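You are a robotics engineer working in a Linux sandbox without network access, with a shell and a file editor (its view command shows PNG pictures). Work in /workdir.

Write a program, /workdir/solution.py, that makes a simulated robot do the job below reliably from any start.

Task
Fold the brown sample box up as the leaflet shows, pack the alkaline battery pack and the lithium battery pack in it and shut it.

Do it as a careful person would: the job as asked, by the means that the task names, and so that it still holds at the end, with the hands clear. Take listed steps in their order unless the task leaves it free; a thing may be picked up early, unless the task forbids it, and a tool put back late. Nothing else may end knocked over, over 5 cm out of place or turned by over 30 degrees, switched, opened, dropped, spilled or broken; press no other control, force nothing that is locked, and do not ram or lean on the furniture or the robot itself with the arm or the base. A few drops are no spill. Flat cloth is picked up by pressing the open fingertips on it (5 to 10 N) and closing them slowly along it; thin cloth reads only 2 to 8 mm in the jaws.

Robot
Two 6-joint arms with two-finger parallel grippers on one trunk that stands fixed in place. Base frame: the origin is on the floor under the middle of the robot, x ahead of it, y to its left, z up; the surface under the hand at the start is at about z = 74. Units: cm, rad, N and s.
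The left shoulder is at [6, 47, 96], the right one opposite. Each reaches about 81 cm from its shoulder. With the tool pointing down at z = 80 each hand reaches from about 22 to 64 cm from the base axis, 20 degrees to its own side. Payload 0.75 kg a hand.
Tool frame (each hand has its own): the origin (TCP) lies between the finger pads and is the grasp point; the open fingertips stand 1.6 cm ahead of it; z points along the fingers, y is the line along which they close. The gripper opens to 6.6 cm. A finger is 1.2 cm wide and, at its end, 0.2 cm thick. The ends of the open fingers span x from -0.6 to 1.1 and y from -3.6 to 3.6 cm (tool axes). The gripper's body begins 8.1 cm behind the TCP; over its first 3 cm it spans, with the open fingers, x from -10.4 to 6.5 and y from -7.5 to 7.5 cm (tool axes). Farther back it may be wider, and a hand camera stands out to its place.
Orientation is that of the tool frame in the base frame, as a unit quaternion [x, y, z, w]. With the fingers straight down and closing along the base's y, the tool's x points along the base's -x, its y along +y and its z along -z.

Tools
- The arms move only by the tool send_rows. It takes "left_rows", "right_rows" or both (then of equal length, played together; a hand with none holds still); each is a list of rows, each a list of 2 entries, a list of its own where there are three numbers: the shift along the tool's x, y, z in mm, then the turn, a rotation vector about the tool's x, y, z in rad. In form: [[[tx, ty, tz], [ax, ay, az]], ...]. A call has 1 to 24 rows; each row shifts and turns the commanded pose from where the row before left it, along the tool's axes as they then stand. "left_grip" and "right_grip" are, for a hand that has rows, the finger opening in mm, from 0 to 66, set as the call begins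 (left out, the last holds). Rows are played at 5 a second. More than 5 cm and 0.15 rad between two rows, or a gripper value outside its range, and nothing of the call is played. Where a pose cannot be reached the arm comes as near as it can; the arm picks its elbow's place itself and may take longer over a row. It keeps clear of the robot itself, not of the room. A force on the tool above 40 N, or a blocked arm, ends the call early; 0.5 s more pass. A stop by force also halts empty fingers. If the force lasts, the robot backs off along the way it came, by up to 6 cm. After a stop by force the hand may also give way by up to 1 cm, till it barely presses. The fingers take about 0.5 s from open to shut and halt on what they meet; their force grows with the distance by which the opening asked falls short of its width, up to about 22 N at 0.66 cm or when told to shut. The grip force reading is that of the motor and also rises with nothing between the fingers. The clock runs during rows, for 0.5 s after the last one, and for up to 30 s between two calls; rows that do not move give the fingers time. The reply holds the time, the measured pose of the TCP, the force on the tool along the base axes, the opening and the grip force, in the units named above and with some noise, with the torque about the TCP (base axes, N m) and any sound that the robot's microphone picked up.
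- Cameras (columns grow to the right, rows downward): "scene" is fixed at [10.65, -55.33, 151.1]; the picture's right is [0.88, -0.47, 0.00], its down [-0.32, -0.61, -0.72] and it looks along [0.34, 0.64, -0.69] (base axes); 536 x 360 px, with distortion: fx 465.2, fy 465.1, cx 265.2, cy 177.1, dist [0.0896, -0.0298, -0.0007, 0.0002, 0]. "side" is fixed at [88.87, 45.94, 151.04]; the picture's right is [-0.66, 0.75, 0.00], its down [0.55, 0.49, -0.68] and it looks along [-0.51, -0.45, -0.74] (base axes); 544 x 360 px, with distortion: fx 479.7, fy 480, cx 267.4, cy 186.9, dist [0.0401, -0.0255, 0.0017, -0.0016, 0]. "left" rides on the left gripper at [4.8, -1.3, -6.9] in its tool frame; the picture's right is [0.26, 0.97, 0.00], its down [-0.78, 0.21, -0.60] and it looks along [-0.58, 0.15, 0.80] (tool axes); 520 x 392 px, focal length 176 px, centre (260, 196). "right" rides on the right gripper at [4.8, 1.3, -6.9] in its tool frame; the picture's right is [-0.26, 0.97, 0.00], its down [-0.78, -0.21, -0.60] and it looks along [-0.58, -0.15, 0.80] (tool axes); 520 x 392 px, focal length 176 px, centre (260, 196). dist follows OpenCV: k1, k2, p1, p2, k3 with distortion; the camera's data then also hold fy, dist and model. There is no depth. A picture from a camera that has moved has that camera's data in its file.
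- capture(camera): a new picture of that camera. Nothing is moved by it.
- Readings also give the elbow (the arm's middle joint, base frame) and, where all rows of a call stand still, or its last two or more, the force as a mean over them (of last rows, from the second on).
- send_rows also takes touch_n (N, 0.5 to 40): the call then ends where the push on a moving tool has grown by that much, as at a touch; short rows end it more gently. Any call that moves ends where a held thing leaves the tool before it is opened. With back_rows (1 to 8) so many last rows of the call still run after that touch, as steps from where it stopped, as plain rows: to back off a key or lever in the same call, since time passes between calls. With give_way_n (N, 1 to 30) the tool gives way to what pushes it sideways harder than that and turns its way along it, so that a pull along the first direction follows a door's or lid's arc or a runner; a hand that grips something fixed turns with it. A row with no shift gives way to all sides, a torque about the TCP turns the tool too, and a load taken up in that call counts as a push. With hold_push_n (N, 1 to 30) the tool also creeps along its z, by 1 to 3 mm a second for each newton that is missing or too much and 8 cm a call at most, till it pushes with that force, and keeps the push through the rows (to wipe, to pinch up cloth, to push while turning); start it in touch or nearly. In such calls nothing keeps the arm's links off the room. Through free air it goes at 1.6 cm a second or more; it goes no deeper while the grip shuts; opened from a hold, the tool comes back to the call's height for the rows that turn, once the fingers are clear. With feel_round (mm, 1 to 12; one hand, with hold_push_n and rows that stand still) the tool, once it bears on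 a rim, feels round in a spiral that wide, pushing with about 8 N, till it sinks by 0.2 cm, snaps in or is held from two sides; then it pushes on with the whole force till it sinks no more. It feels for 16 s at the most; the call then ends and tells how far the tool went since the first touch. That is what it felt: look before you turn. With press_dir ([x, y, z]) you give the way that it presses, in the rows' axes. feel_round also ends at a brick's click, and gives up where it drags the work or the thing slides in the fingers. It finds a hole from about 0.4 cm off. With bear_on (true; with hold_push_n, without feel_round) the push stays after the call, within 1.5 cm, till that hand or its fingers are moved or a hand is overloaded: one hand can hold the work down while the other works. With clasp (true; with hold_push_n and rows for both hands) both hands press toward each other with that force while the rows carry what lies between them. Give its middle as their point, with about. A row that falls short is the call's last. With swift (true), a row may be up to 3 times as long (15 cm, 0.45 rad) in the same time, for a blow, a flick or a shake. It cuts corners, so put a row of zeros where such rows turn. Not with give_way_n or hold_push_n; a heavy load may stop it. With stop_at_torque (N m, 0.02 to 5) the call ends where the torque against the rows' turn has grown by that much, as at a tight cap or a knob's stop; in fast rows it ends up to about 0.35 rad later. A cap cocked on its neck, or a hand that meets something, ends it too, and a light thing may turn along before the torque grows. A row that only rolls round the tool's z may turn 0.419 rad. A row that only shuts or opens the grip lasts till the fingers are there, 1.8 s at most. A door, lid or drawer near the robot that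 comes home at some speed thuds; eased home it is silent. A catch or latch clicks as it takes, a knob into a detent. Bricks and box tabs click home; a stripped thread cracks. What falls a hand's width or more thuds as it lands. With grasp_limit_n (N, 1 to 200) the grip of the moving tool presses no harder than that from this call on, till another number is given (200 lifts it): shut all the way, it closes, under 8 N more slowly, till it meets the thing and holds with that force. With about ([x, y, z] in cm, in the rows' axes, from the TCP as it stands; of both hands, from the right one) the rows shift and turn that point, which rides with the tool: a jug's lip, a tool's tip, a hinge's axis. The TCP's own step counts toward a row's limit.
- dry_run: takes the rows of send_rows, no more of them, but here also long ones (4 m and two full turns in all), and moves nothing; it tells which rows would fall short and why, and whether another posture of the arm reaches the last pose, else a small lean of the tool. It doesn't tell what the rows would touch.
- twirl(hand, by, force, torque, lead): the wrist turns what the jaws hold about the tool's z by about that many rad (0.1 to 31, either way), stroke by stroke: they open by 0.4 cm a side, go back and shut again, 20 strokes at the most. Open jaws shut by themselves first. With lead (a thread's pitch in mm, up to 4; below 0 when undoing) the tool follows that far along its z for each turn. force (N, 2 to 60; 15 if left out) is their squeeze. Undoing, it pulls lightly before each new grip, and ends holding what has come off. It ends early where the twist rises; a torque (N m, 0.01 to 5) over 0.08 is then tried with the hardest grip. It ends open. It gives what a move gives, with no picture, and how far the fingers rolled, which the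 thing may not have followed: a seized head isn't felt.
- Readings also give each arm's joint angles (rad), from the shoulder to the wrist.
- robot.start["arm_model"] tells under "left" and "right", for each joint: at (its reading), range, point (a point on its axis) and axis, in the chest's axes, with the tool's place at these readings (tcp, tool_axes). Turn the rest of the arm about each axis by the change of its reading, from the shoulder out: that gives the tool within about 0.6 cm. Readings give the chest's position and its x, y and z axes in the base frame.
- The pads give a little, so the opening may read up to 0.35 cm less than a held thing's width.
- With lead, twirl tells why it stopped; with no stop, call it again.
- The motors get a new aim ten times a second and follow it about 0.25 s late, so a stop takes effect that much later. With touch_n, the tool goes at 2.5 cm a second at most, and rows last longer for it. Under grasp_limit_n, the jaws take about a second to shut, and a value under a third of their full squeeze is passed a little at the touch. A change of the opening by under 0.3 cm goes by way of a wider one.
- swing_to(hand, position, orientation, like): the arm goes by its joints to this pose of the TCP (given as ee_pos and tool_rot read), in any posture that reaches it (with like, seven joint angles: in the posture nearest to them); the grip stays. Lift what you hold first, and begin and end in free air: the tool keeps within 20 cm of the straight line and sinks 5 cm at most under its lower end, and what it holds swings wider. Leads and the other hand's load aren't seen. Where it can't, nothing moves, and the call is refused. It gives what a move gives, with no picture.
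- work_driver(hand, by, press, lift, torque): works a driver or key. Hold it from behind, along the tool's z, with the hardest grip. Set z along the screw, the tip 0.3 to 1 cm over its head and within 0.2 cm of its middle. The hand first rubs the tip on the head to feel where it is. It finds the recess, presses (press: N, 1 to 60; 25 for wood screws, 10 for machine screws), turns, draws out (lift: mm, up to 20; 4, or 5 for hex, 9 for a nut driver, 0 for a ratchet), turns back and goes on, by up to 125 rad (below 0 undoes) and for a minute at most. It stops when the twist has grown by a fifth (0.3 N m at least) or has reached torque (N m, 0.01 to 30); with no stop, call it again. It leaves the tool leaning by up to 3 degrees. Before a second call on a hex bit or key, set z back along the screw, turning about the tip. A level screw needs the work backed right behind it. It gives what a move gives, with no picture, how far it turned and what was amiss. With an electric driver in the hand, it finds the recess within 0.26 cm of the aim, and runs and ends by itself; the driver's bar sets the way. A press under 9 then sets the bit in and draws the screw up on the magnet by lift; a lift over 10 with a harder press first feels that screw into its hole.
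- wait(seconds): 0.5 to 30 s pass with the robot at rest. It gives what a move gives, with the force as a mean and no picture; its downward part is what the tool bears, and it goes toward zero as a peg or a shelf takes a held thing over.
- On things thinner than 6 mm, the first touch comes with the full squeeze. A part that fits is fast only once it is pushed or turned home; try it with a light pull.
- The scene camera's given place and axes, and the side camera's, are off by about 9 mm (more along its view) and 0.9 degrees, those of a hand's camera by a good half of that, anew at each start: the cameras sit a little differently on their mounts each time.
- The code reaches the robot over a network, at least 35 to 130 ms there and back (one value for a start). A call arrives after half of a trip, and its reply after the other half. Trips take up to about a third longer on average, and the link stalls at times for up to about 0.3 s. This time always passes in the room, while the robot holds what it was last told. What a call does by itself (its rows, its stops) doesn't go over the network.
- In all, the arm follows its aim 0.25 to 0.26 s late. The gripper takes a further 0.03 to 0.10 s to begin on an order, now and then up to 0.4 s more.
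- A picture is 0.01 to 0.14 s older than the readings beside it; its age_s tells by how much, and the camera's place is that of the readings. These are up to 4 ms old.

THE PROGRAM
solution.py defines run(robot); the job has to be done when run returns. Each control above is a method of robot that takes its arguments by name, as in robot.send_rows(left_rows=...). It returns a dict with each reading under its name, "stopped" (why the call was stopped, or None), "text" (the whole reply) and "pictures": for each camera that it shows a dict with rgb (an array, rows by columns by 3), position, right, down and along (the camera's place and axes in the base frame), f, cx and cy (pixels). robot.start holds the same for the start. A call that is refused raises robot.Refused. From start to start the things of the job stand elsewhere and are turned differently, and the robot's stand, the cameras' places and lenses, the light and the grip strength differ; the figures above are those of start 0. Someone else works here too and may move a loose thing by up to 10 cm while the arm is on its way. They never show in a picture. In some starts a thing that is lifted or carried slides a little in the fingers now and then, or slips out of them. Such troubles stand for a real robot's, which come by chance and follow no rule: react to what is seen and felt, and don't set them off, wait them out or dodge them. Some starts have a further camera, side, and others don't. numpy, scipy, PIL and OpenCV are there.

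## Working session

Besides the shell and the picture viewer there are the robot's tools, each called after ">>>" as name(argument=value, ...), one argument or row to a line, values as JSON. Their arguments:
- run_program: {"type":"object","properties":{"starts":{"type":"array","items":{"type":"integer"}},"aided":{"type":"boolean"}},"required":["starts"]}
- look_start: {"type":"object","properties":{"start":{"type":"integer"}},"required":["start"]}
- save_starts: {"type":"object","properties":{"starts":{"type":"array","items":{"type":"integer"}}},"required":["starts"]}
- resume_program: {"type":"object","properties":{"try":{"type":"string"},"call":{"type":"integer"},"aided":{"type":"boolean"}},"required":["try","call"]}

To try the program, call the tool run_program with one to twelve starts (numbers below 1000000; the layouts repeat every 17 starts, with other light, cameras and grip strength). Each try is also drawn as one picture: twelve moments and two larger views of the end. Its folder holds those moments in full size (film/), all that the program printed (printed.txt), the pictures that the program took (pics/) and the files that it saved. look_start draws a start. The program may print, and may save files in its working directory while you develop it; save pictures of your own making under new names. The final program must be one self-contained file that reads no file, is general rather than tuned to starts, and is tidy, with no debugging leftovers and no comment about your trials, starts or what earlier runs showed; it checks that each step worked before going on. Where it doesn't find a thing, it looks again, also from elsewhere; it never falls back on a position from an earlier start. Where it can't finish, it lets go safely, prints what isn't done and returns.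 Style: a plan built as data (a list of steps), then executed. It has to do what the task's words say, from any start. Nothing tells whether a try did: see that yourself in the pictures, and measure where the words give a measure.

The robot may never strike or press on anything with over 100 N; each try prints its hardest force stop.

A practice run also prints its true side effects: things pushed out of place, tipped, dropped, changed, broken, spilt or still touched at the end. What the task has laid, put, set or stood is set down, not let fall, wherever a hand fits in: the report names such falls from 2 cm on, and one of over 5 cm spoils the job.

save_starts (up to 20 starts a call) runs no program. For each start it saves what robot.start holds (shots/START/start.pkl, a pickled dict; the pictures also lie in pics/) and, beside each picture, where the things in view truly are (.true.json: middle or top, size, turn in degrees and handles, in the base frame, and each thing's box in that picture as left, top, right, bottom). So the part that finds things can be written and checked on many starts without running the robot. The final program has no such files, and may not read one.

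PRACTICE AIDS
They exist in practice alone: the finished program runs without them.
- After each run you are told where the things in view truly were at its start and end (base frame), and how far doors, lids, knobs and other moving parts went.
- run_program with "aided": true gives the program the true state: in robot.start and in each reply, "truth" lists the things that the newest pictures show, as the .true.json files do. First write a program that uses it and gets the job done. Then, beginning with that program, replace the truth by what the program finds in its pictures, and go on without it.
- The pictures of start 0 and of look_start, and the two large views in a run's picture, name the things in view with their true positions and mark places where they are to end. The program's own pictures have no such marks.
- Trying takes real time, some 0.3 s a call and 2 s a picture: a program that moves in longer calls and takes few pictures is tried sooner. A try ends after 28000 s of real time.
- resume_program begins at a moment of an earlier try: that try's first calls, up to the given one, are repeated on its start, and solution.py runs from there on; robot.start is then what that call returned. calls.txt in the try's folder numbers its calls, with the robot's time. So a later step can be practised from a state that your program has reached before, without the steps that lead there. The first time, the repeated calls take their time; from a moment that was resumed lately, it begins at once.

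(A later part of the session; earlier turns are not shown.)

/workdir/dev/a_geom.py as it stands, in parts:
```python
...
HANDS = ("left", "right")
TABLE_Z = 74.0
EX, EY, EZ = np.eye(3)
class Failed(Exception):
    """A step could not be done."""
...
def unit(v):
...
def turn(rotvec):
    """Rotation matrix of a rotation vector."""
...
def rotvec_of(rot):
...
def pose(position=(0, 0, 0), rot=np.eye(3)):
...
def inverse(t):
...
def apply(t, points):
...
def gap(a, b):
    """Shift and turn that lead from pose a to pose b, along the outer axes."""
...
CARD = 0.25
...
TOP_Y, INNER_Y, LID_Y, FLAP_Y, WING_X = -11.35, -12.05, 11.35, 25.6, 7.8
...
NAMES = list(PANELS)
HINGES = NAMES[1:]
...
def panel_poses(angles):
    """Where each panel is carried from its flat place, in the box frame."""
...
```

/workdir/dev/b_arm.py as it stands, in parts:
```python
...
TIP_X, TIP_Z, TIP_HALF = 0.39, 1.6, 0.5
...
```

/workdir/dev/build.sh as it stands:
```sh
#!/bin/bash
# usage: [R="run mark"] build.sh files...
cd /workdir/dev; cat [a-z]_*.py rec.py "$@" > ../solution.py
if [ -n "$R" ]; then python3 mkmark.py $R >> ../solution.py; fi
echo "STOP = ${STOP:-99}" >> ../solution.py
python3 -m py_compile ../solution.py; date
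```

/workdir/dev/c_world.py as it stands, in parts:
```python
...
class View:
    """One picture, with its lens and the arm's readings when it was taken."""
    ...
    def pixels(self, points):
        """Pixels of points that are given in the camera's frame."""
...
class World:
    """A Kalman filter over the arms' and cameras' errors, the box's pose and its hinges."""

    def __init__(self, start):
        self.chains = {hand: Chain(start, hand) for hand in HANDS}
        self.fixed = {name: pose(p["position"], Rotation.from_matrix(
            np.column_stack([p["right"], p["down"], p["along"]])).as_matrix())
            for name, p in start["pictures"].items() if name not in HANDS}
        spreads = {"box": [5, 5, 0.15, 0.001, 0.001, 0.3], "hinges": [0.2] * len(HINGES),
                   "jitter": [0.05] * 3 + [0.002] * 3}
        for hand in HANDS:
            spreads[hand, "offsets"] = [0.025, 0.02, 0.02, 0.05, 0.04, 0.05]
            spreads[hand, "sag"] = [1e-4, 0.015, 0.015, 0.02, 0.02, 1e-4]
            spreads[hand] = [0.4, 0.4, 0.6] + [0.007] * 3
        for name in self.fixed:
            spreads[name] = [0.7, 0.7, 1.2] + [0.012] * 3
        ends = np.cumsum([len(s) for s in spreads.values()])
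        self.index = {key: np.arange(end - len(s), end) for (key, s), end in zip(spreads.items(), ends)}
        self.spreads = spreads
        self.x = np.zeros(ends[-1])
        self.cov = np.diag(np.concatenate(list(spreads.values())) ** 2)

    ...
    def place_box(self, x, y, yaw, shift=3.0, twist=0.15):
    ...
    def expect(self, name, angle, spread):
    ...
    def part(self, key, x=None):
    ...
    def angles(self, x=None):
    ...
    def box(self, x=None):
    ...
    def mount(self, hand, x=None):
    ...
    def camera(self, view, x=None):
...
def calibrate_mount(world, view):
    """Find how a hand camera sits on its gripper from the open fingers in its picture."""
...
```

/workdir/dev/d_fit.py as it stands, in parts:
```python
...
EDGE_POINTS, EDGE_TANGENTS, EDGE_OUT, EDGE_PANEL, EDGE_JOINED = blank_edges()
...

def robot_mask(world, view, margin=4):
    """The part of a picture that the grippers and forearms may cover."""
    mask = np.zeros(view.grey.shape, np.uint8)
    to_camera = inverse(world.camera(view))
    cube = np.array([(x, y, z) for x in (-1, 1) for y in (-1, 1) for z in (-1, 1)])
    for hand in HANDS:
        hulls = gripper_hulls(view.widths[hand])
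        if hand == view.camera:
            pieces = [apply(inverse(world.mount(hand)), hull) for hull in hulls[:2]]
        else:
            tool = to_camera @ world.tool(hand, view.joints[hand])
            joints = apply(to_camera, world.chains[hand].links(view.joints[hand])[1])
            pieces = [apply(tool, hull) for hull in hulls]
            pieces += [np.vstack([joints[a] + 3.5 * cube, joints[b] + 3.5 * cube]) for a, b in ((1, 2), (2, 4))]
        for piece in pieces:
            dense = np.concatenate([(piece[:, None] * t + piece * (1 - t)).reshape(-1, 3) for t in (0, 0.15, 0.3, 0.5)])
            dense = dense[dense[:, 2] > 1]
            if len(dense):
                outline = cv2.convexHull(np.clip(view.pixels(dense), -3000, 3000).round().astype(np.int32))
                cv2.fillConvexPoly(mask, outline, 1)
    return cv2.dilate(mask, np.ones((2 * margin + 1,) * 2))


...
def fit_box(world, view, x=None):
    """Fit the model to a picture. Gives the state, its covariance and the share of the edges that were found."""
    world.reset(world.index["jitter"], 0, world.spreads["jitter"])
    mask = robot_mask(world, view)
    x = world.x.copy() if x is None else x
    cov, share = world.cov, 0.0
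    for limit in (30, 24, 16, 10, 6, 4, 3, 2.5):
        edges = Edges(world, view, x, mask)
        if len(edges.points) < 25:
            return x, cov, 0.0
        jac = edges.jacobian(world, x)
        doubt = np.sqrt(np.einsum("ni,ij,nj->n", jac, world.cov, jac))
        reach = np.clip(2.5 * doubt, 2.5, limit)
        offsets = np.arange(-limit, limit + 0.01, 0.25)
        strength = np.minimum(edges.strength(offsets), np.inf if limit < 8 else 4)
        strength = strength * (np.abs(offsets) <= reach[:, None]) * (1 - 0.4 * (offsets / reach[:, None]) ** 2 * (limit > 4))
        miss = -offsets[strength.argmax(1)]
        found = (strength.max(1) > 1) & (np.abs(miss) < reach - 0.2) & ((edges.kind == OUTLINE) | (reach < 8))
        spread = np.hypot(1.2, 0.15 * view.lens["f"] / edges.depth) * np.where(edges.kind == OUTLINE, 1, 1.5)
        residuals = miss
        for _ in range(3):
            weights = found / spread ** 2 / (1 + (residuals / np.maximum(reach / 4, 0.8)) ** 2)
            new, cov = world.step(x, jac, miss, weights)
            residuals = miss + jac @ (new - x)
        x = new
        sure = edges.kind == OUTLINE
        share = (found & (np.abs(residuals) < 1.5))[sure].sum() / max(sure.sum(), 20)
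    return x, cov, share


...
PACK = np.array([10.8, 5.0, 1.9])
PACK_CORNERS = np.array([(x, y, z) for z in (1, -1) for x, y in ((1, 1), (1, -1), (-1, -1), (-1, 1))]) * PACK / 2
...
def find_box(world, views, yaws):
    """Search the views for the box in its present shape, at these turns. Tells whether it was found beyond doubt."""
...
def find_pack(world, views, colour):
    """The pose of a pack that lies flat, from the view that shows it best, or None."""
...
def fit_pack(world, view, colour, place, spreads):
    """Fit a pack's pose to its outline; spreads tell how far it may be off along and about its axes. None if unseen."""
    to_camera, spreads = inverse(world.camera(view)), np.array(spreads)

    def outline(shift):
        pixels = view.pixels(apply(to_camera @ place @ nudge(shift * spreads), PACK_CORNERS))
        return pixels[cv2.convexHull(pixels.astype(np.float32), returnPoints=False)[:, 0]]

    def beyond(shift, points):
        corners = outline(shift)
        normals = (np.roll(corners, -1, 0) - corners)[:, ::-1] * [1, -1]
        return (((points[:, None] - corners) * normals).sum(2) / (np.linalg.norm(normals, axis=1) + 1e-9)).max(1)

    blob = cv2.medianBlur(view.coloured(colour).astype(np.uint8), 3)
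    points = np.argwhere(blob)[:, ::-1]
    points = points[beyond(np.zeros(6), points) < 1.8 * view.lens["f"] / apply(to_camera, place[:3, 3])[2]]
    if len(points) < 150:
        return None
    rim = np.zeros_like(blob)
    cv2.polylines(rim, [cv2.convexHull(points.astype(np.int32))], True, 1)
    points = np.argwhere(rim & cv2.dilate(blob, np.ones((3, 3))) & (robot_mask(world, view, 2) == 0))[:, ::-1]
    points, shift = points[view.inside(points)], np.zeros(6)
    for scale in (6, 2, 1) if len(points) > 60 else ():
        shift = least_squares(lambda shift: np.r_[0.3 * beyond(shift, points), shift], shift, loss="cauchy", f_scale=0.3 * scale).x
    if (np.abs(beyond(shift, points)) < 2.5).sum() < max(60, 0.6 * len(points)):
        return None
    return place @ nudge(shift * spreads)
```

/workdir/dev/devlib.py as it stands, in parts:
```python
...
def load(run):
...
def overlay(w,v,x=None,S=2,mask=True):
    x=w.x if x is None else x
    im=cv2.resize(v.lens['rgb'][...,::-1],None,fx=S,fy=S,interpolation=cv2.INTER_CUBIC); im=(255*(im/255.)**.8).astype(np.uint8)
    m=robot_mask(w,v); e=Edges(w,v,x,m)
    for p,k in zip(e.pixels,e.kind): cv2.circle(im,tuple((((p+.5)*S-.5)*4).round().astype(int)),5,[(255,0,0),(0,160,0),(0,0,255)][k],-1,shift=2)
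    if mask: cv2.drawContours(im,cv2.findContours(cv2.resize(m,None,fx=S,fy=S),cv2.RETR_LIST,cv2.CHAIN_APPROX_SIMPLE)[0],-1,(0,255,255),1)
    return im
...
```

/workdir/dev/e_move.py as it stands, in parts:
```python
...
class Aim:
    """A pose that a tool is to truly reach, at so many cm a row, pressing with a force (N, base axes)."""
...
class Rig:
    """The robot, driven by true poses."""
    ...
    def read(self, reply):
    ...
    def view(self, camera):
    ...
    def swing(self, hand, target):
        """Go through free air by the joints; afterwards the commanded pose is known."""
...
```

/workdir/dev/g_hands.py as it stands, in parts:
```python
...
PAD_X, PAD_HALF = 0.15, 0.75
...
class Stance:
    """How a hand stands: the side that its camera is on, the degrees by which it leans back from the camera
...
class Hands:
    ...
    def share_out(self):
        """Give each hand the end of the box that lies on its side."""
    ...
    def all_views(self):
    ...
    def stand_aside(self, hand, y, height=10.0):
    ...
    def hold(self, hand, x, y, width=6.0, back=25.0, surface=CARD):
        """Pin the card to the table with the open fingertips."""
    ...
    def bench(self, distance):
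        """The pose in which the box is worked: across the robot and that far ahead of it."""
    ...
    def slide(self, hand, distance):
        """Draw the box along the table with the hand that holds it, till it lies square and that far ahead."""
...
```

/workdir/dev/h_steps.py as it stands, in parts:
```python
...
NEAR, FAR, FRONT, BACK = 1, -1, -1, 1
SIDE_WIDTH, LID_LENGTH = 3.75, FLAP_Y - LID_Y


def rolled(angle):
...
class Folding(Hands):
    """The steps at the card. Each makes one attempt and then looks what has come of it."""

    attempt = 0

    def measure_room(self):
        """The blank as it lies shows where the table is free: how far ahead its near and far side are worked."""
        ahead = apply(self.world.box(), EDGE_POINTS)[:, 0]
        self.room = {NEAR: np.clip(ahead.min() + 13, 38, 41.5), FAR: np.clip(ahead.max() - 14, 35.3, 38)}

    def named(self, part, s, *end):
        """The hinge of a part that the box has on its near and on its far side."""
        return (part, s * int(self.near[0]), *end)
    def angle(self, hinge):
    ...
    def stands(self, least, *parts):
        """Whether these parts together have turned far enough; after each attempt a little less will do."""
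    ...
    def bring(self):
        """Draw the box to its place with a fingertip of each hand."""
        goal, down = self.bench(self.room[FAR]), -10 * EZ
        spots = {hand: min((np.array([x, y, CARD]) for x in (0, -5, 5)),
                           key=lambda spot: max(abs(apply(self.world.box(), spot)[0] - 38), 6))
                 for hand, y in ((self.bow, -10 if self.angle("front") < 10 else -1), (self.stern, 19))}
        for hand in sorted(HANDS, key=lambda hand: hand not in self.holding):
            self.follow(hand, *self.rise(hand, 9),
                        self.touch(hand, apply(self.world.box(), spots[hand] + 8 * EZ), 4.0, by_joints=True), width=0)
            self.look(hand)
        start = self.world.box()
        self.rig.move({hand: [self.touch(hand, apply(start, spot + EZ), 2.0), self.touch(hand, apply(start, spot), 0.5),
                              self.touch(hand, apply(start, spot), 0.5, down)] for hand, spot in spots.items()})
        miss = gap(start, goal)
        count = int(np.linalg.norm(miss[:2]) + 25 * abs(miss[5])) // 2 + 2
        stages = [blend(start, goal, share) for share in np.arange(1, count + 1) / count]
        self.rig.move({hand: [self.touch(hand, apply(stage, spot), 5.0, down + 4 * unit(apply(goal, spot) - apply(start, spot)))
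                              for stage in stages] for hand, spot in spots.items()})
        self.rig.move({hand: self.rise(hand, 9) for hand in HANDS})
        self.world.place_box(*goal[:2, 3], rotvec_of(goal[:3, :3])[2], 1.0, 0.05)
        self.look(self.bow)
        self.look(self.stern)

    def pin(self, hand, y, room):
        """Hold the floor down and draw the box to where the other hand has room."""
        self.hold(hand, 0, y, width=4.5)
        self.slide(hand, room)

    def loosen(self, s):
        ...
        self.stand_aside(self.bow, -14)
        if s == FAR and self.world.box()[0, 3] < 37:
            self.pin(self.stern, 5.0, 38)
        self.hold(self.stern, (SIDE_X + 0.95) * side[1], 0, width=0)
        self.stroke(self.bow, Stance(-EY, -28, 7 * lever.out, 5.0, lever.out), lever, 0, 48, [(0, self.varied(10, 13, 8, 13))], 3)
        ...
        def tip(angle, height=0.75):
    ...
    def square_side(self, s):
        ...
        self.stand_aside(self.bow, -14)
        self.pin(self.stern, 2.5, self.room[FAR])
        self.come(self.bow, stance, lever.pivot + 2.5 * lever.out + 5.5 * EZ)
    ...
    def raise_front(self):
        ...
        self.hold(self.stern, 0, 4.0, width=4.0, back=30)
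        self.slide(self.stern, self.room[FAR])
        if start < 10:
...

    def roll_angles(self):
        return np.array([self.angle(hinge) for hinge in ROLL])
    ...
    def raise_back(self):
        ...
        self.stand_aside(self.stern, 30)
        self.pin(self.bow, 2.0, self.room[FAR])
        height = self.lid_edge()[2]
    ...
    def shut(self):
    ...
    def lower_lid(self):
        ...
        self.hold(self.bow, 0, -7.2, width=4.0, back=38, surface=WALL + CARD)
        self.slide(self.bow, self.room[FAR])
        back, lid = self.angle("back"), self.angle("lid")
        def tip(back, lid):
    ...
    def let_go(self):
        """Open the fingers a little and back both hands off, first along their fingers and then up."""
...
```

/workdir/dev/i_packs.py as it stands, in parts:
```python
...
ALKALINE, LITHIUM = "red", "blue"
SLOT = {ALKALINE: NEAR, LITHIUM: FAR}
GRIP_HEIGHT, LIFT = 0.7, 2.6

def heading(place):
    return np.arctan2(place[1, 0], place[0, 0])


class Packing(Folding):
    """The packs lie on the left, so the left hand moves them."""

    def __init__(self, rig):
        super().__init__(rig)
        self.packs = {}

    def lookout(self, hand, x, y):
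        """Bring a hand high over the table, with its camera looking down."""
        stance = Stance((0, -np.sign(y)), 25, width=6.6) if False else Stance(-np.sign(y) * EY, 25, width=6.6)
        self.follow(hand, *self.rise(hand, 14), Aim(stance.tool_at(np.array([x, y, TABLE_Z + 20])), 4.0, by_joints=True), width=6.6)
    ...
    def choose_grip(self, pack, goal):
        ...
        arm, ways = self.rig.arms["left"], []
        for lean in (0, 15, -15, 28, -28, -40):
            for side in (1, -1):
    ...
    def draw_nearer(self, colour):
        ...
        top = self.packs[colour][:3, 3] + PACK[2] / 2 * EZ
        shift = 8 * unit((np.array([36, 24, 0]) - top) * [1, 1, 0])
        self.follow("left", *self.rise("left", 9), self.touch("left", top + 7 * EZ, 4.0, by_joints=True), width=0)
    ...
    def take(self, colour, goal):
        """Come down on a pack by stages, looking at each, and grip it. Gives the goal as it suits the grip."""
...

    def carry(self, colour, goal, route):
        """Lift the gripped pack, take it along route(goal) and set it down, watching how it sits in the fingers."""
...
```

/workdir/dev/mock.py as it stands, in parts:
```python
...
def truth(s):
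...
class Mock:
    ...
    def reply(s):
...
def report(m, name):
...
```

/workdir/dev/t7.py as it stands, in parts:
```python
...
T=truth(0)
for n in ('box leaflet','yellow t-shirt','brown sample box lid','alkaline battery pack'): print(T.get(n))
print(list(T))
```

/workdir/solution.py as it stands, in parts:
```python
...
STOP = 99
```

```bash
cd /workdir/dev
python3 - <<'E'
def sub(f,a,b,n=1):
    s=open(f).read(); assert s.count(a)==n,(f,a,s.count(a)); open(f,'w').write(s.replace(a,b))
s=open('i_packs.py').read()
s=s[:s.index('    def carry(')]
s=s.replace('''    def __init__(self, rig):
        super().__init__(rig)
        self.packs = {}

''','').replace('self.packs','self.world.packs').replace('Stance((0, -np.sign(y)), 25, width=6.6) if False else Stance(-np.sign(y) * EY, 25, width=6.6)','Stance(-np.sign(y) * EY, 25)')
s=s.replace('''def heading(place):
    return np.arctan2(place[1, 0], place[0, 0])


''','')
s+='''    def lift(self, colour):
        """Raise the gripped pack off the table. The fingers have drawn it into their middle."""
        tool, pack = self.rig.tool("left"), self.world.packs[colour]
        x = unit(np.cross(tool[:3, 1], EZ))
        x *= np.sign(x @ pack[:3, 0])
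        centre = pack[:3, 3] - tool[:3, 1] * (tool[:3, 1] @ (pack[:3, 3] - tool[:3, 3]))
        pack = pose(centre, np.column_stack([x, np.cross(EZ, x), EZ]))
        self.rig.carrying, self.held = True, inverse(tool) @ pack
        self.carry(colour, pose(LIFT * EZ) @ pack)

    def carry(self, colour, *places):
        """Take the pack through these places, and see how it then sits in the fingers."""
        self.follow("left", *[Aim(place @ inverse(self.held), 2.5, 1.5 * EZ) for place in places])
        if not self.has_pack():
            raise Failed(f"the {colour} pack has slipped out")
        tool = self.rig.tool("left")
        seen = fit_pack(self.world, self.rig.view("left"), colour, tool @ self.held, [0.8, 0.1, 0.3, 0.02, 0.1, 0.02])
        self.held = self.held if seen is None else inverse(tool) @ seen
        self.world.packs[colour] = tool @ self.held

    def set_down(self, level):
        """Lower the pack by steps till it bears, which should be at about this level, and let go of it."""
        start = self.rig.tool("left")
        height = apply(start @ self.held, PACK_CORNERS)[:, 2].min() - TABLE_Z - level
        for rest in [*np.arange(height - 1.2, 1.0, -1.2), *np.arange(min(0.5, height), -2, -0.45)]:
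            aim = Aim(pose((rest - height) * EZ) @ start, 0.6, 1.5 * EZ)
            self.follow("left", aim)
            if self.rig.tool("left")[2, 3] - aim.tool[2, 3] > 0.45:
                break
        self.rig.carrying, tool = False, self.rig.tool("left")
        self.follow("left", *[Aim(tool)] * 3, Aim(tool @ pose(-2 * EZ), 0.7), Aim(tool @ pose(-4.5 * EZ), 1.5), width=5.6)
        self.follow("left", Aim(tool @ pose(-7.5 * EZ)), width=6.6)
        return tool @ self.held

    def put(self, colour, level):
        self.world.packs[colour] = self.set_down(level)
        if not self.see_pack(colour):
            self.search_pack(colour)

    def parking_line(self):
        """From here on to the left the table is not needed for the box."""
        return apply(self.bench(38), EDGE_POINTS)[:, 1].max() + 12

    def parked(self, colour):
        x, y, _ = self.world.packs[colour][:3, 3]
        return abs(x - 33.5) < 4 and y > self.parking_line() - 2 and abs(self.world.packs[colour][1, 0]) < 0.35

    def park(self):
        """Move the leftmost pack that is in the way to a free place beside the bench."""
        packs = self.world.packs
        colour, other = sorted(packs, key=lambda colour: (self.parked(colour), -packs[colour][1, 3]))
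        goals = [pose((33.5, self.parking_line() + y, TABLE_Z + PACK[2] / 2)) for y in (0, 4, 8, 12)]
        goals = goals if self.parked(other) else goals[2:] + goals[1::-1]
        rim = apply(packs[other], np.linspace(PACK_CORNERS[:4], np.roll(PACK_CORNERS[:4], 1, 0), 5)).reshape(-1, 3)
        goal = max(goals, key=lambda goal: min((np.abs(rim - goal[:3, 3]) - PACK / 2)[:, :2].max(1).min(), 2.3))
        goal = self.take(colour, goal)
        self.lift(colour)
        self.carry(colour, pose(LIFT * EZ) @ goal)
        self.put(colour, 0)

    def both_parked(self):
        return all(self.parked(colour) for colour in SLOT)

    def packed(self, colour):
        corners = apply(inverse(self.world.box()) @ self.world.packs[colour], PACK_CORNERS)
        across = corners @ (SLOT[colour] * self.near)
        return (-0.3 < across.min() and across.max() < 6.8 and -5.9 < corners[:, 1].min() and corners[:, 1].max() < 6.6
                and corners[:, 2].max() < CARD + PACK[2] + 0.9)

    def pack_in(self, colour):
        """Carry a pack into its half of the box, no higher than the card under its way needs."""
        slot, coming = 3.15 * SLOT[colour] * self.near + 0.3 * EY, -self.inward["left"]

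        def over(distance, height):
            return self.world.box() @ pose(slot + distance * coming + (height + PACK[2] / 2) * EZ, turn(yaw * EZ))

        def clear(distance):
            poses = panel_poses(self.world.angles())
            card = np.vstack([apply(poses[name], EDGE_POINTS[EDGE_PANEL == i]) for i, name in enumerate(NAMES)])
            under = (np.abs(card - slot - distance * coming)[:, :2] < [3.5, 8.5]).all(1)
            return over(distance, card[under, 2].max(initial=LIFT) + 0.9)

        self.stand_aside("right", 30 if self.stern == "right" else -16, 20)
        yaw = np.pi / 2
        goal = self.take(colour, over(0, CARD))
        yaw = rotvec_of((inverse(self.world.box()) @ goal)[:3, :3])[2]
        self.lift(colour)
        start = min((apply(inverse(self.world.box()), self.world.packs[colour][:3, 3]) - slot) @ coming,
                    15 if self.bow == "left" else 34)
        rise = clear(start)[2, 3] - self.world.packs[colour][2, 3]
        self.carry(colour, pose(rise * EZ) @ self.world.packs[colour], clear(start))
        self.look("left")
        self.carry(colour, *[clear(distance) for distance in np.linspace(start, 0, int(abs(start) / 2.5) + 2)])
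        self.look("left")
        self.carry(colour, clear(0))
        self.put(colour, CARD)
        self.look("left")
'''
open('i_packs.py','w').write(s)
sub('c_world.py','''        self.spreads = spreads
''','''        self.spreads, self.packs = spreads, {}
''')
sub('c_world.py','''the box's pose and its hinges."""''','''the box's pose and its hinges; and the packs' poses."""''')
sub('d_fit.py','''def robot_mask(world, view, margin=4):
    """The part of a picture that the grippers and forearms may cover."""
    mask = np.zeros(view.grey.shape, np.uint8)
    to_camera = inverse(world.camera(view))
''','''def covered(world, view, packs=(), margin=4):
    """The part of a picture that the grippers, the forearms and these packs may cover."""
    mask = np.zeros(view.grey.shape, np.uint8)
    to_camera = inverse(world.camera(view))
    pieces = [apply(to_camera @ pack, PACK_CORNERS) for pack in packs]
''')
sub('d_fit.py','''            pieces = [apply(inverse(world.mount(hand)), hull) for hull in hulls[:2]]''','''            pieces += [apply(inverse(world.mount(hand)), hull) for hull in hulls[:2]]''')
sub('d_fit.py','''            pieces = [apply(tool, hull) for hull in hulls]''','''            pieces += [apply(tool, hull) for hull in hulls]''')
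sub('d_fit.py','''        for piece in pieces:
            dense = np.concatenate([(piece[:, None] * t + piece * (1 - t)).reshape(-1, 3) for t in (0, 0.15, 0.3, 0.5)])
            dense = dense[dense[:, 2] > 1]
            if len(dense):
                outline = cv2.convexHull(np.clip(view.pixels(dense), -3000, 3000).round().astype(np.int32))
                cv2.fillConvexPoly(mask, outline, 1)
''','''    for piece in pieces:
        dense = np.concatenate([(piece[:, None] * t + piece * (1 - t)).reshape(-1, 3) for t in (0, 0.15, 0.3, 0.5)])
        dense = dense[dense[:, 2] > 1]
        if len(dense):
            cv2.fillConvexPoly(mask, cv2.convexHull(np.clip(view.pixels(dense), -3000, 3000).round().astype(np.int32)), 1)
''')
sub('d_fit.py','mask = robot_mask(world, view)','mask = covered(world, view, world.packs.values())',2)
sub('d_fit.py','robot_mask(world, view, 2)','covered(world, view, margin=2)')
sub('d_fit.py','robot_mask(world, view)','covered(world, view)')
sub('devlib.py','robot_mask(w,v)','covered(w,v,w.packs.values())')
E
cat > j_plan.py <<'E'


# ---------------------------------------------------------------- the job

class Job(Packing):

    def survey(self):
        """Learn how the hand cameras sit, and find the box and the packs; from other places too if need be."""
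        rig, world, calibrated = self.rig, self.world, set()
        views = [View(camera, rig.robot.start["pictures"][camera], rig.joints, rig.widths) for camera in (*world.fixed, *HANDS)]
        for hand in HANDS:
            rig.swing(hand, rig.tool(hand))
        for x, y in ((40, 22), (34, 14), (46, 30), (None, None)):
            calibrated |= {view.camera for view in views[-2:] if view.camera not in calibrated and calibrate_mount(world, view)}
            if (len(calibrated) == 2 or x is None) and find_box(world, views, np.radians(np.arange(0, 360, 4.0))):
                break
            if x is None:
                raise Failed("the box is not to be seen")
            self.lookout("left", x, y)
            self.lookout("right", x, -y)
            views = self.all_views()
        self.share_out()
        self.measure_room()
        for colour in SLOT:
            place = find_pack(world, views, colour)
            if place is None:
                self.search_pack(colour)
            else:
                world.packs[colour] = place

    def make_way(self):
        """Take the right hand out of the left one's way."""
        self.lookout("right", 38, -28)

    def release(self):
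        """Set down what the left hand carries, and take both hands off the box."""
        if self.rig.carrying and self.has_pack():
            self.set_down(0)
        self.rig.carrying = False
        self.let_go()

    def recover(self):
        """After a move that went wrong: let go, and see where everything is now."""
        self.release()
        yaws = self.world.part("box")[5] + np.radians(np.arange(-60, 61, 4.0))
        for x, y in ((40, 16), (34, 24), (46, 12)):
            self.lookout("left", x, y)
            self.lookout("right", x, -y)
            views = self.all_views()
            if self.take_in(views[::-1], doubt=4.0) or find_box(self.world, views, yaws):
                break
        else:
            raise Failed("the box is not to be seen")
        for colour in SLOT:
            place = find_pack(self.world, views, colour)
            if place is not None and np.linalg.norm(gap(place, self.world.packs[colour])[:2]) > 2:
                self.world.packs[colour] = place


class Step:
    """One line of the plan: what to do, as (method, *arguments), and the check that tells that it is done.

    After an attempt that did not do it, the plan is taken up again so many steps back."""

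    def __init__(self, words, action, check, attempts=4, back=0):
        self.words, self.action, self.check, self.attempts, self.back = words, action, check, attempts, back


def make_plan():
    def side(s):
        return "near" if s == NEAR else "far"

    plan = [Step("move the packs out of the way", (Job.park,), (Job.both_parked,), 7),
            Step("draw the blank within reach", (Job.bring,), (Job.lies_at_bench,), 5)]
    plan += [Step(f"lift the {side(s)} side off the table", (Job.loosen, s), (Job.stands, 12, ("side", s)), 5) for s in (NEAR, FAR)]
    plan += [Step(f"fold the {side(s)} side up", (Job.stand_up, s), (Job.stands, 79, ("side", s))) for s in (FAR, NEAR)]
    plan += [Step(f"turn the {side(s)} {'front' if e == FRONT else 'back'} ear in", (Job.turn_ear, s, e),
                  (Job.stands, 75, ("ear", s, e))) for s, e in ((NEAR, FRONT), (NEAR, BACK), (FAR, BACK), (FAR, FRONT))]
    plan += [Step(f"set the {side(s)} side upright", (Job.square_side, s), (Job.stands, 82, ("side", s))) for s in (NEAR, FAR)]
    plan += [Step("fold the front wall up", (Job.raise_front,), (Job.front_raised,), 6),
             Step("crease the front wall's top", (Job.crimp_top,), (Job.stands, 45, "top")),
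             Step("fold the front wall up again", (Job.set_front,), (Job.stands, 40, "front")),
             Step("roll the inner wall over the ears till its tabs click", (Job.lock_front,), (Job.front_locked,), 4, back=5),
             Step("fold the back wall up with the lid", (Job.raise_back,), (Job.stands, 30, "back", "lid"), 8)]
    plan += [Step(f"fold the {side(s)} wing in", (Job.twist_wing, s), (Job.stands, 82, ("wing", s))) for s in (NEAR, FAR)]
    plan += [Step("fold the flap", (Job.crimp_flap,), (Job.stands, 55, "flap")),
             Step("pack the alkaline battery pack", (Job.pack_in, ALKALINE), (Job.packed, ALKALINE), 6),
             Step("pack the lithium battery pack", (Job.pack_in, LITHIUM), (Job.packed, LITHIUM), 6),
             Step("shut the lid and tuck its flap in", (Job.shut,), (Job.is_shut,), 4, back=5)]
    return plan


def execute(job, plan, todo):
    """Work through the plan; todo always lists the steps that are still to be done."""
    attempts, index = [0] * len(plan), 0
    while index < len(plan):
        step, todo[:] = plan[index], [step.words for step in plan[index:]]
        job.attempt = attempts[index]
        if step.check[0](job, *step.check[1:]):
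            index += 1
            continue
        if attempts[index] == step.attempts:
            raise Failed(f"{step.attempts} attempts were in vain")
        attempts[index] += 1
        try:
            step.action[0](job, *step.action[1:])
        except Failed as trouble:
            print(f"{step.words}: {trouble}")
            job.recover()
        if not step.check[0](job, *step.check[1:]):
            index -= step.back
    todo.clear()


def run(robot):
    job, plan = Job(Rig(robot)), make_plan()
    todo = [step.words for step in plan]
    try:
        job.survey()
        job.make_way()
        execute(job, plan, todo)
        print("The box is folded, packed and shut.")
    except Failed as trouble:
        print(f"Stopped: {trouble}. Not done: {'; '.join(todo)}.")
        try:
            job.release()
        except Failed as trouble:
            print(f"The hands could not be taken clear: {trouble}.")
E
python3 - <<'E'
def sub(f,a,b,n=1):
    s=open(f).read(); assert s.count(a)==n,(f,a,s.count(a)); open(f,'w').write(s.replace(a,b))
sub('/workdir/dev/h_steps.py','''    def roll_angles(self):''','''    def front_raised(self):
        return self.stands(38, "front") or self.angle("top") > 30

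    def roll_angles(self):''')
E
cat > rec.py <<'E'


import pickle, traceback, builtins, base64, copy
RESUME = None; SHADOW = True
np.set_printoptions(precision=2, suppress=True, linewidth=200)
LOGF = open('log.txt', 'w')
def say(*a):
    builtins.print(*a, file=LOGF, flush=True)
def print(*a):
    say('PRINT', *a); builtins.print(*[str(x)[:150] for x in a])
class Rec:
    """development wrapper: logs every call"""
    def __init__(s, robot):
        s._r = robot; s.start = robot.start; s.Refused = robot.Refused; s.log = [('start', {}, s._slim(robot.start))]; s.notes = {}; s.truth = {}; s.clock = 0; s.base = 0; s._t(robot.start)
    def _t(s, r):
        s.clock = r.get('clock', s.clock)
        s.fresh = {t['name'].replace('brown sample box', '').strip(): t for t in r.get('truth', [])}
        for n, t in s.fresh.items():
            o = s.truth.get(n)
            if o and 'yaw' in t and 'centre' in t and np.hypot(*np.subtract(t['centre'], o['centre'])[:2]) > 3: say('  JUMP', n[:8], o['centre'], t['centre'], '#%d' % (len(s.log) - 1 + s.base))
        s.truth.update(s.fresh)
    def _slim(s, r):
        o = {k: v for k, v in r.items() if k not in ('pictures',)}
        o['pictures'] = {c: dict(p) for c, p in r.get('pictures', {}).items()}
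        for p in o['pictures'].values():
            p['rgb'] = cv2.imencode('.png', p['rgb'])[1]
        return o
    def __getattr__(s, n):
        def f(**kw):
            r = getattr(s._r, n)(**kw); s.log.append((n, kw, s._slim(r))); s._t(r); s.heard(r); return r
        return f
    def heard(s, r):
        for l in r.get('text', '').split('\n'):
            if l.strip() and not re.match(r'(left|right)[_ ]|clock|chest|truth|pict|taken', l) and 'camera' not in l: say('  !!', len(s.log) - 1 + s.base, l[:110])
    def save(s):
        pickle.dump({'log': s.log, 'notes': s.notes}, open('log.pkl', 'wb'))
    def hinges(s):
        return {TRUE_NAME[n]: t['now'] for n, t in s.truth.items() if n in TRUE_NAME and 'now' in t}
    def state(s):
        x = s.truth.get('')
        return '#%d t%.0f %s | %s' % (s.base + len(s.log) - 1, s.clock, x and '%.1f %.1f %.0f%s' % (*x['centre'][:2], x['yaw'], ' tilt%s' % x['tilt'] if x['tilt'] else ''), brief(s.hinges()))
def short(h): return {'front': 'F', 'top': 'T', 'inner': 'I', 'back': 'B', 'lid': 'L', 'flap': 'P'}[h] if isinstance(h, str) else h[0][0] + ''.join('+' if k > 0 else '-' for k in h[1:])
def brief(A): return ' '.join('%s:%.0f' % (short(h), A[h]) for h in HINGES if abs(A.get(h, 0)) > 2.5)
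TRUE_NAME = {'front wall': 'front', 'wall top': 'top', 'inner wall': 'inner', 'back wall': 'back', 'lid': 'lid', 'lid flap': 'flap'}
for _n, _s in (('right', 1), ('left', -1)):
    TRUE_NAME.update({_n + ' side': ('side', _s), _n + ' lid wing': ('wing', _s), _n + ' front ear': ('ear', _s, -1), _n + ' back ear': ('ear', _s, 1)})
def true_box(T):
    t = T['']; yaw = np.radians(t['yaw']); c = np.array(t['centre'][:2])
    return c[0], c[1], yaw
E
cat > xlib.py <<'E'
def mkstance(d):
    a = Stance(EX); a.__dict__.update(d); return a
_view = Rig.view
def _numbered(s, camera):
    v = _view(s, camera); v.call = len(s.robot.log) - 1; return v
Rig.view = _numbered
_Job = Job
class Job(_Job):
    """logging job; with truth and SHADOW, large errors of sight are logged and put right"""
    def restore(s, st):
        rig, r = s.rig, s.rig.robot
        rig.world.x, rig.world.cov, rig.world.packs = st['x'], st['cov'], st['packs']; r.base = st['call']; r.truth = dict(st['truth'], **r.truth)
        for h in HANDS: rig.arms[h].__dict__.update(st[h])
        s.share_out(); s.room = st['room']; s.holding = {h: (mkstance(a), p) for h, (a, p) in st['holding'].items()}
    def mark(s, index):
        r = s.rig.robot; st = dict(r.start); st['pictures'] = {c: {k: v for k, v in p.items() if k != 'rgb'} for c, p in st['pictures'].items()}
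        d = {'start': st, 'x': s.world.x.copy(), 'cov': s.world.cov.copy(), 'packs': dict(s.world.packs), 'call': r.base + len(r.log) - 1, 'truth': dict(r.truth), 'holding': {h: (dict(a.__dict__), p) for h, (a, p) in s.holding.items()}, 'room': s.room, 'done': index}
        for h in HANDS: d[h] = {k: np.copy(v) for k, v in s.rig.arms[h].__dict__.items() if isinstance(v, np.ndarray)}
        r.notes['mark', str(d['call'])] = d
    def take_in(s, views, outcomes=({},), doubt=1.0):
        r, w = s.rig.robot, s.world; prior = (w.x.copy(), w.cov.copy(), dict(w.packs))
        ok = _Job.take_in(s, views, outcomes, doubt)
        r.notes['see', len(r.log) - 1] = dict(prior=prior, views=[(v.call, v.camera) for v in views], outcomes=outcomes, doubt=doubt, x=w.x.copy(), ok=ok, truth=r.hinges(), box=r.truth.get(''), step=s.words)
        A, T = w.angles(), r.hinges(); b = w.part('box')
        if T:
            t = true_box(r.truth); bad = {h: A[h] - T[h] for h in T if abs(A[h] - T[h]) > 4}
            say('   %s%s %.1f %.1f %.1f' % ('check' if len(outcomes) > 1 else 'look', '' if ok else ' UNSEEN', b[0] - t[0], b[1] - t[1], (np.degrees(b[5] - t[2]) + 180) % 360 - 180), 'err[%s]' % brief(bad), r.state())
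            if SHADOW:
                for h, e in bad.items():
                    if abs(e) > 12: say('   BAD', short(h)); w.expect(h, T[h], 3)
        else: say('   %s%s %.1f %.1f %.1f #%d t%.0f |' % ('check' if len(outcomes) > 1 else 'look', '' if ok else ' UNSEEN', b[0], b[1], np.degrees(b[5]), r.base + len(r.log) - 1, r.clock), brief(A))
        return ok
    def tell_pack(s, what, colour):
        r = s.rig.robot; p = s.world.packs[colour]; t = r.truth.get({'red': 'alkaline', 'blue': 'lithium'}[colour] + ' battery pack'); yaw = np.degrees(np.arctan2(p[1, 0], p[0, 0]))
        r.notes['pack', len(r.log) - 1] = dict(x=s.world.x.copy(), colour=colour, place=p, what=what)
        say('   %s %s %.1f %.1f %.1f %.0f tilt %.0f w %.2f' % (what, colour, *p[:3, 3], yaw, np.degrees(np.arccos(min(p[2, 2], 1))), s.rig.widths['left']), t and (t['centre'], t['yaw'], t['tilt']), '#%d' % (r.base + len(r.log) - 1))
    def see_pack(s, colour):
        ok = _Job.see_pack(s, colour); s.tell_pack('see' if ok else 'UNSEEN', colour); return ok
    def carry(s, colour, *p):
        _Job.carry(s, colour, *p); s.tell_pack('carry', colour)
    def follow(s, hand, *aims, **kw):
        _Job.follow(s, hand, *aims, **kw)
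        if not kw.get('free') and not aims[-1].by_joints and any(a.press.any() for a in aims): s.tell(hand, aims)
    def braced(s, hand, *aims):
        _Job.braced(s, hand, *aims); s.tell(hand, aims)
    def tell(s, hand, aims):
        B = s.world.box(); tip = lambda t: apply(inverse(B) @ t, [PAD_X, 0, TIP_Z]); a = aims[-1]
        say(' ', hand[0], '%.1f %.1f %.1f e %.1f %.1f %.1f F %.0f %.0f %.0f' % (*tip(a.tool), *(tip(s.rig.tool(hand)) - tip(a.tool)), *(B[:3, :3].T @ s.rig.reply[hand + '_ft_force'])), s.rig.robot.state())
    words = 'survey'
def run(robot):
    robot = Rec(robot); first = 0
    try:
        if RESUME:
            st = pickle.loads(base64.b64decode(RESUME)); robot.start = dict(st['start'], **{k: v for k, v in robot.start.items() if k != 'pictures'})
            job = Job(Rig(robot)); job.restore(st); first = st['done']
        else:
            job = Job(Rig(robot)); job.survey(); say('room', job.room, job.world.part('box'), robot.state()); job.make_way()
        plan = make_plan()
        for i, step in enumerate(plan):
            def action(job, f=step.action, i=i, step=step):
                job.mark(i); job.words = step.words; say('STEP', i, step.words, 'attempt', job.attempt, robot.state()); f[0](job, *f[1:]); robot.save()
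            def check(job, f=step.check, i=i):
                global_first[0] = global_first[0] if i < global_first[0] else 0
                return i < global_first[0] or i >= STOP or f[0](job, *f[1:])
            step.action, step.check = (action,), (check,)
        global_first = [first]; todo = []
        try: execute(job, plan, todo); print('DONE', robot.state())
        except Failed as e: print('STOPPED', e, todo[:1]); job.release()
        job.mark(STOP); job.all_views()
    except Exception: say(traceback.format_exc()); builtins.print(traceback.format_exc()[-120:])
    finally: robot.save()
E
cat > mkmark.py <<'E'
import pickle, sys, glob, base64
N=pickle.load(open(glob.glob(f'/workdir/runs/{sys.argv[1]}*/log.pkl')[0],'rb'))['notes']; m=N['mark',sys.argv[2]]
print('RESUME = %r'%base64.b64encode(pickle.dumps(m))); print('resume at call',m['call'],'step',m['done'],file=sys.stderr)
E
cat > m2.py <<'E'
from mock import *
import devlib
class MJ(Job):
    def look(s,hand): s.rig.robot.t+=.3
    def check(s,hand,y,expected,height=10.):
        s.stand_aside(hand,y,height)
        for h,a in expected.items(): s.world.expect(h,a,1)
    def see_pack(s,c): return True
    def has_pack(s): return True
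    def search_pack(s,c): print('search')
    def draw_nearer(s,c): raise Failed('draw nearer')
    def choose_grip(s,p,g):
        r=Job.choose_grip(s,p,g); print('   grip',r and r[:2],end=''); return r
    def set_down(s,level):
        st=s.rig.tool('left'); h=(st@s.held)[2,3]-74.95-level; T=pose(-h*EZ)@st; s.follow('left',Aim(T),width=5.6); s.follow('left',Aim(T@pose(-7.5*EZ))); s.rig.carrying=False; return T@s.held
    def recover(s): raise Failed('recover')
devlib.fit_pack=lambda *a: None
Rig.view=lambda s,c: None
for n in map(int,sys.argv[1].split(',')):
    m=Mock(n); rig=Rig(m); T=truth(n); t=T['brown sample box']; rig.world.place_box(*t['centre'][:2],np.radians(t['yaw'])); j=MJ(rig); j.share_out()
    for c,k in (('red','alkaline'),('blue','lithium')): t=T[k+' battery pack']; rig.world.packs[c]=pose(t['centre'],turn(np.radians(t['yaw'])*EZ))
    m.job=j; j.measure_room(); j.make_way(); plan=make_plan()[:int(sys.argv[2]) if len(sys.argv)>2 else 99]
    for st in plan:
        def action(job,f=st.action): getattr(job,f[0].__name__)(*f[1:]); report(m,f'{n} '+f[0].__name__+str(f[1:]))
        st.action=(action,)
    try: execute(j,plan,[])
    except Failed as e: print('FAILED',e)
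E
sed -i '/^class MJob/,/^def report/{/^def report/!d}' mock.py; python3 m2.py 0,1,2,3,4,5,6,7,8,9,10,11,12,13,14,15,16 1 2>&1 | cut -c1-170
```

```text
   grip (1, 0)0 park() t=16 hands:33.1
   grip (-1, 0)0 park() t=33 hands:39.6
   grip (1, 0)1 park() t=17 hands:22.4
   grip (1, 0)1 park() t=29 hands:30.3
   grip (1, 15)2 park() t=23 llim:9.5([  42.   61.   49.  -15.   65. -110.]#5) hands:14.0
   grip (1, 0)2 park() t=35 hands:29.0
   grip (1, 0)3 park() t=15 hands:19.2
   grip (-1, 0)3 park() t=29 hands:41.2
   grip (-1, 0)4 park() t=19 hands:10.4
   grip (1, 0)4 park() t=32 hands:30.4
   grip (-1, 0)5 park() t=19 hands:7.8
   grip (-1, 0)5 park() t=34 hands:37.1
   grip (1, 0)6 park() t=17 hands:27.2
   grip (-1, 0)6 park() t=31 hands:43.8
   grip (-1, 0)7 park() t=16 hands:24.4
   grip (1, 0)7 park() t=30 hands:32.2
   grip (-1, 0)8 park() t=17 hands:24.1
   grip Nonemove the packs out of the way: draw nearer
FAILED recover
   grip Nonemove the packs out of the way: draw nearer
FAILED recover
   grip (1, 0)10 park() t=18 hands:35.0
   grip (-1, 28)10 park() t=38 llim:11.8([  41.   58.   57.  -27.   47. -120.]#14) lplate:-0.1 hands:31.1
   grip (-1, 0)11 park() t=15 hands:15.6
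   grip (1, 0)11 park() t=28 hands:33.1
   grip (1, 0)12 park() t=16 hands:9.8
   grip (-1, 0)12 park() t=28 hands:37.5
   grip (1, 0)13 park() t=14 hands:14.9
   grip (-1, 0)13 park() t=27 hands:40.1
   grip (1, 0)14 park() t=15 hands:23.3
   grip (-1, 0)14 park() t=30 hands:32.9
   grip (-1, 0)15 park() t=15 hands:15.7
   grip Nonemove the packs out of the way: draw nearer
FAILED recover
   grip (1, 0)16 park() t=16 hands:21.9
   grip Nonemove the packs out of the way: draw nearer
FAILED recover
```

```bash
cd /workdir/dev
cat > sub.py <<'E'
def sub(f,a,b,n=1):
    f='/workdir/dev/'+f; s=open(f).read(); assert s.count(a)==n,(f,a,s.count(a)); open(f,'w').write(s.replace(a,b))
E
python3 - <<'E'
from sub import *
sub('i_packs.py','(0, 15, -15, 28, -28, -40)','(0, 15, -15)')
sub('i_packs.py','np.array([36, 24, 0])','np.array([30, 17, 0])')
sub('i_packs.py','-packs[colour][1, 3]','packs[colour][0, 3]')
sub('i_packs.py','Move the leftmost pack','Move the nearest pack')
sub('m2.py',"    def draw_nearer(s,c): raise Failed('draw nearer')","    def draw_nearer(s,c):\n        Job.draw_nearer(s,c); p=s.world.packs[c]; s.world.packs[c]=pose(8*unit((np.array([30,17,0])-p[:3,3])*[1,1,0]))@p")
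sub('m2.py',"print('search')","s.lookout('left',40,22)")
E
python3 m2.py 2,7,8,9,10,15,16 1 2>&1 | cut -c1-170;  python3 m2.py 6,5 2>&1 | cut -c1-190
```

```text
   grip (1, 0)2 park() t=16 hands:14.0
   grip (1, 15)2 park() t=39 llim:9.5([  42.   61.   49.  -15.   65. -110.]#15) hands:30.3
   grip (1, 0)7 park() t=16 hands:24.4
   grip (-1, 0)7 park() t=30 hands:42.9
   grip (-1, 0)8 park() t=17 hands:24.1
   grip None   grip (-1, 0)8 park() t=50 lreach:2.0 llim:8.6([  39.   61.   46.   -0.   73. -126.]#18) hands:31.1
   grip (-1, 0)9 park() t=18 hands:34.8
   grip None   grip (1, 0)9 park() t=47 hands:40.1
   grip (1, 0)10 park() t=18 hands:35.0
   grip None   grip (1, 0)10 park() t=47 hands:33.8
   grip (-1, 0)15 park() t=15 hands:15.7
   grip None   grip (-1, 0)15 park() t=44 hands:26.0
   grip (1, 0)16 park() t=16 hands:21.9
   grip None   grip (1, 0)16 park() t=48 hands:31.1
   grip (1, 0)6 park() t=17 hands:27.2
   grip (-1, 0)6 park() t=31 hands:43.8
6 bring() t=48 hands:12.3
6 loosen(1,) t=95 llim:9.2([ 38.  61.  52.  31.  58. -65.]#33) hands:5.4
6 loosen(-1,) t=137 lwrist:12.3 rlim:8.3([ 44.  62.  50.  22.  53. 123.]#44) lplate:1.2 hands:5.4
6 stand_up(-1,) t=177 llim:10.7([ 36.  59.  54.  29.  62. -65.]#62) hands:2.1(br2-cam#65)
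6 stand_up(1,) t=222 lwrist:12.6 hands:4.1 rbox:0.9(f3-('side', -1)#71)
6 turn_ear(1, -1) t=250 hands:4.1 lbox:1.2(f3-('ear', 1, -1)#87)
6 turn_ear(1, 1) t=286 hands:4.1 rbox:1.3(f3-('ear', 1, 1)#101)
6 turn_ear(-1, 1) t=317 hands:2.5 lbox:1.0(f3-('ear', 1, -1)#107) rbox:1.2(f3-('ear', -1, 1)#112)
6 turn_ear(-1, -1) t=355 hands:2.5 lbox:1.3(f3-('ear', -1, -1)#127)
6 square_side(1,) t=380 lwrist:14.9 hands:5.4
6 square_side(-1,) t=396 hands:4.4
6 raise_front() t=422 hands:8.7 rbox:1.0(f3-('ear', 1, 1)#148)
6 raise_front() t=441 hands:4.9 rbox:1.0(f3-('ear', -1, 1)#156)
6 crimp_top() t=470 hands:4.3 lbox:0.4(f3-inner#172) rbox:1.0(f3-('ear', -1, 1)#163)
6 set_front() t=501 hands:5.7 lbox:0.8(f3-inner#183) rbox:1.3(f3-('ear', -1, 1)#176)
6 lock_front() t=568 hands:4.1 lbox:-1.2(f3-inner#206) rbox:1.3(f3-('ear', -1, 1)#186)
6 raise_back() t=602 hands:14.4 rbox:1.4(f3-('ear', -1, 1)#218)
6 raise_back() t=630 hands:4.1
6 twist_wing(1,) t=664 hands:13.2 lbox:0.8(f3-('side', -1)#241) rbox:-1.6(f3-flap#249)
6 twist_wing(-1,) t=702 rlim:8.7([  40.   20.  128. -166.   17.   63.]#263) rwrist:7.3 hands:11.4 lbox:0.8(f3-('side', 1)#255) rbox:-1.4(f3-flap#263)
6 crimp_flap() t=729 hands:5.9 rbox:-1.7(f3-lid#274)
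   grip (1, 0)6 pack_in('red',) t=750 hands:18.5
   grip (-1, 0)6 pack_in('blue',) t=770 lreach:2.6 llim:10.0([ 52.  60.  48.  -0.  72. -38.]#300) hands:18.5
6 shut() t=842 lreach:2.6 hands:1.5(tip-tip#319) lbox:-0.2(f3-lid#325) rbox:-0.0(f3-flap#310)
   grip (-1, 0)5 park() t=19 hands:7.8
   grip (-1, 0)5 park() t=34 hands:37.1
5 bring() t=52 hands:11.5
5 loosen(1,) t=99 lplate:1.1 hands:5.4
5 loosen(-1,) t=150 llim:8.3([ 44.  62.  50.  22.  53. 123.]#48) rwrist:12.3 rplate:1.2 hands:5.4
5 stand_up(-1,) t=192 hands:2.1(cam-br2#70)
5 stand_up(1,) t=236 rwrist:9.3 rplate:0.6 hands:4.1 lbox:1.3(f3-('side', 1)#76)
5 turn_ear(1, -1) t=264 rwrist:12.4 hands:4.1 rbox:1.2(f3-('ear', -1, -1)#92)
5 turn_ear(1, 1) t=300 lwrist:13.7 hands:4.1 lbox:1.3(f3-('ear', -1, 1)#106)
5 turn_ear(-1, 1) t=331 hands:2.5 lbox:1.2(f3-('ear', 1, 1)#117) rbox:0.9(f3-('ear', -1, -1)#112)
5 turn_ear(-1, -1) t=369 hands:2.5 rbox:1.4(f3-('ear', 1, -1)#132)
5 square_side(1,) t=393 rwrist:12.6 rplate:1.8 hands:5.4
5 square_side(-1,) t=410 hands:4.4
5 raise_front() t=436 hands:8.7 lbox:1.0(f3-('ear', -1, 1)#153)
5 raise_front() t=455 hands:4.9 lbox:1.0(f3-('ear', 1, 1)#161)
5 crimp_top() t=484 hands:4.3 lbox:1.0(f3-('ear', 1, 1)#168) rbox:0.4(f3-inner#177)
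5 set_front() t=515 hands:5.7 lbox:1.3(f3-('ear', 1, 1)#181) rbox:0.8(f3-inner#188)
5 lock_front() t=582 hands:4.1 lbox:1.3(f3-('ear', 1, 1)#191) rbox:-1.2(f3-inner#211)
5 raise_back() t=617 hands:14.4 lbox:1.4(f3-('ear', 1, 1)#223)
5 raise_back() t=644 hands:4.1
5 twist_wing(1,) t=678 hands:13.2 lbox:-1.6(f3-flap#254) rbox:1.2(f3-('side', 1)#246)
5 twist_wing(-1,) t=716 lwrist:8.3 hands:11.4 lbox:-1.4(f3-flap#268) rbox:1.2(f3-('side', -1)#260)
5 crimp_flap() t=743 hands:5.9 lbox:-1.7(f3-lid#279)
   grip (-1, 0)5 pack_in('red',) t=769 hands:5.1
   grip (-1, 15)5 pack_in('blue',) t=790 hands:5.1
5 shut() t=860 hands:1.5(tip-tip#327) lbox:-0.0(f3-flap#318) rbox:-0.2(f3-lid#333)
```

```bash
cd /workdir/dev
python3 - <<'E'
from sub import *
sub('h_steps.py','''        if s == FAR and self.world.box()[0, 3] < 37:
            self.pin(self.stern, 5.0, 38)
''','''        if s == FAR and self.world.box()[0, 3] < BENCH - 0.7:
            self.pin(self.stern, 5.0, max(BENCH - 0.4, self.world.box()[0, 3] + 1.1))
''')
sub('h_steps.py','self.pin(self.stern, 2.5, self.room[FAR])','self.pin(self.stern, 2.5)')
sub('h_steps.py','self.pin(self.bow, 2.0, self.room[FAR])','self.pin(self.bow, 2.0)',2)
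sub('h_steps.py','self.slide(self.stern, self.room[FAR])','self.slide(self.stern, BENCH)')
sub('h_steps.py','self.slide(self.bow, self.room[FAR])','self.slide(self.bow, BENCH)')
sub('h_steps.py','def pin(self, hand, y, room):','def pin(self, hand, y, room=BENCH):')
sub('h_steps.py','''SIDE_WIDTH, LID_LENGTH = 3.75, FLAP_Y - LID_Y
''','''SIDE_WIDTH, LID_LENGTH = 3.75, FLAP_Y - LID_Y
BENCH = 38.0    # this far ahead of the robot both hands reach all round the box
''')
sub('h_steps.py','ahead.min() + 13, 38, 41.5), FAR: np.clip(ahead.max() - 14, 35.3, 38)','ahead.min() + 13, BENCH, 41.5), FAR: np.clip(ahead.max() - 14, 35.3, BENCH)')
sub('h_steps.py','[0] - 38), 6)','[0] - BENCH), 6)')
sub('h_steps.py','''        self.hold(hand, 0, y, width=4.5)
''','''        self.hold(hand, 0, y, width=4.5, surface=CARD + PACK[2] * self.filled)
''')
sub('h_steps.py','    attempt = 0\n','    attempt, filled = 0, False\n')
sub('i_packs.py','self.bench(38)','self.bench(BENCH)')
sub('i_packs.py','''        self.put(colour, CARD)
''','''        self.put(colour, CARD)
        self.filled = True
''')
E
STOP=2 ./build.sh xlib.py
```

```text
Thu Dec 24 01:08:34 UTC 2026
```

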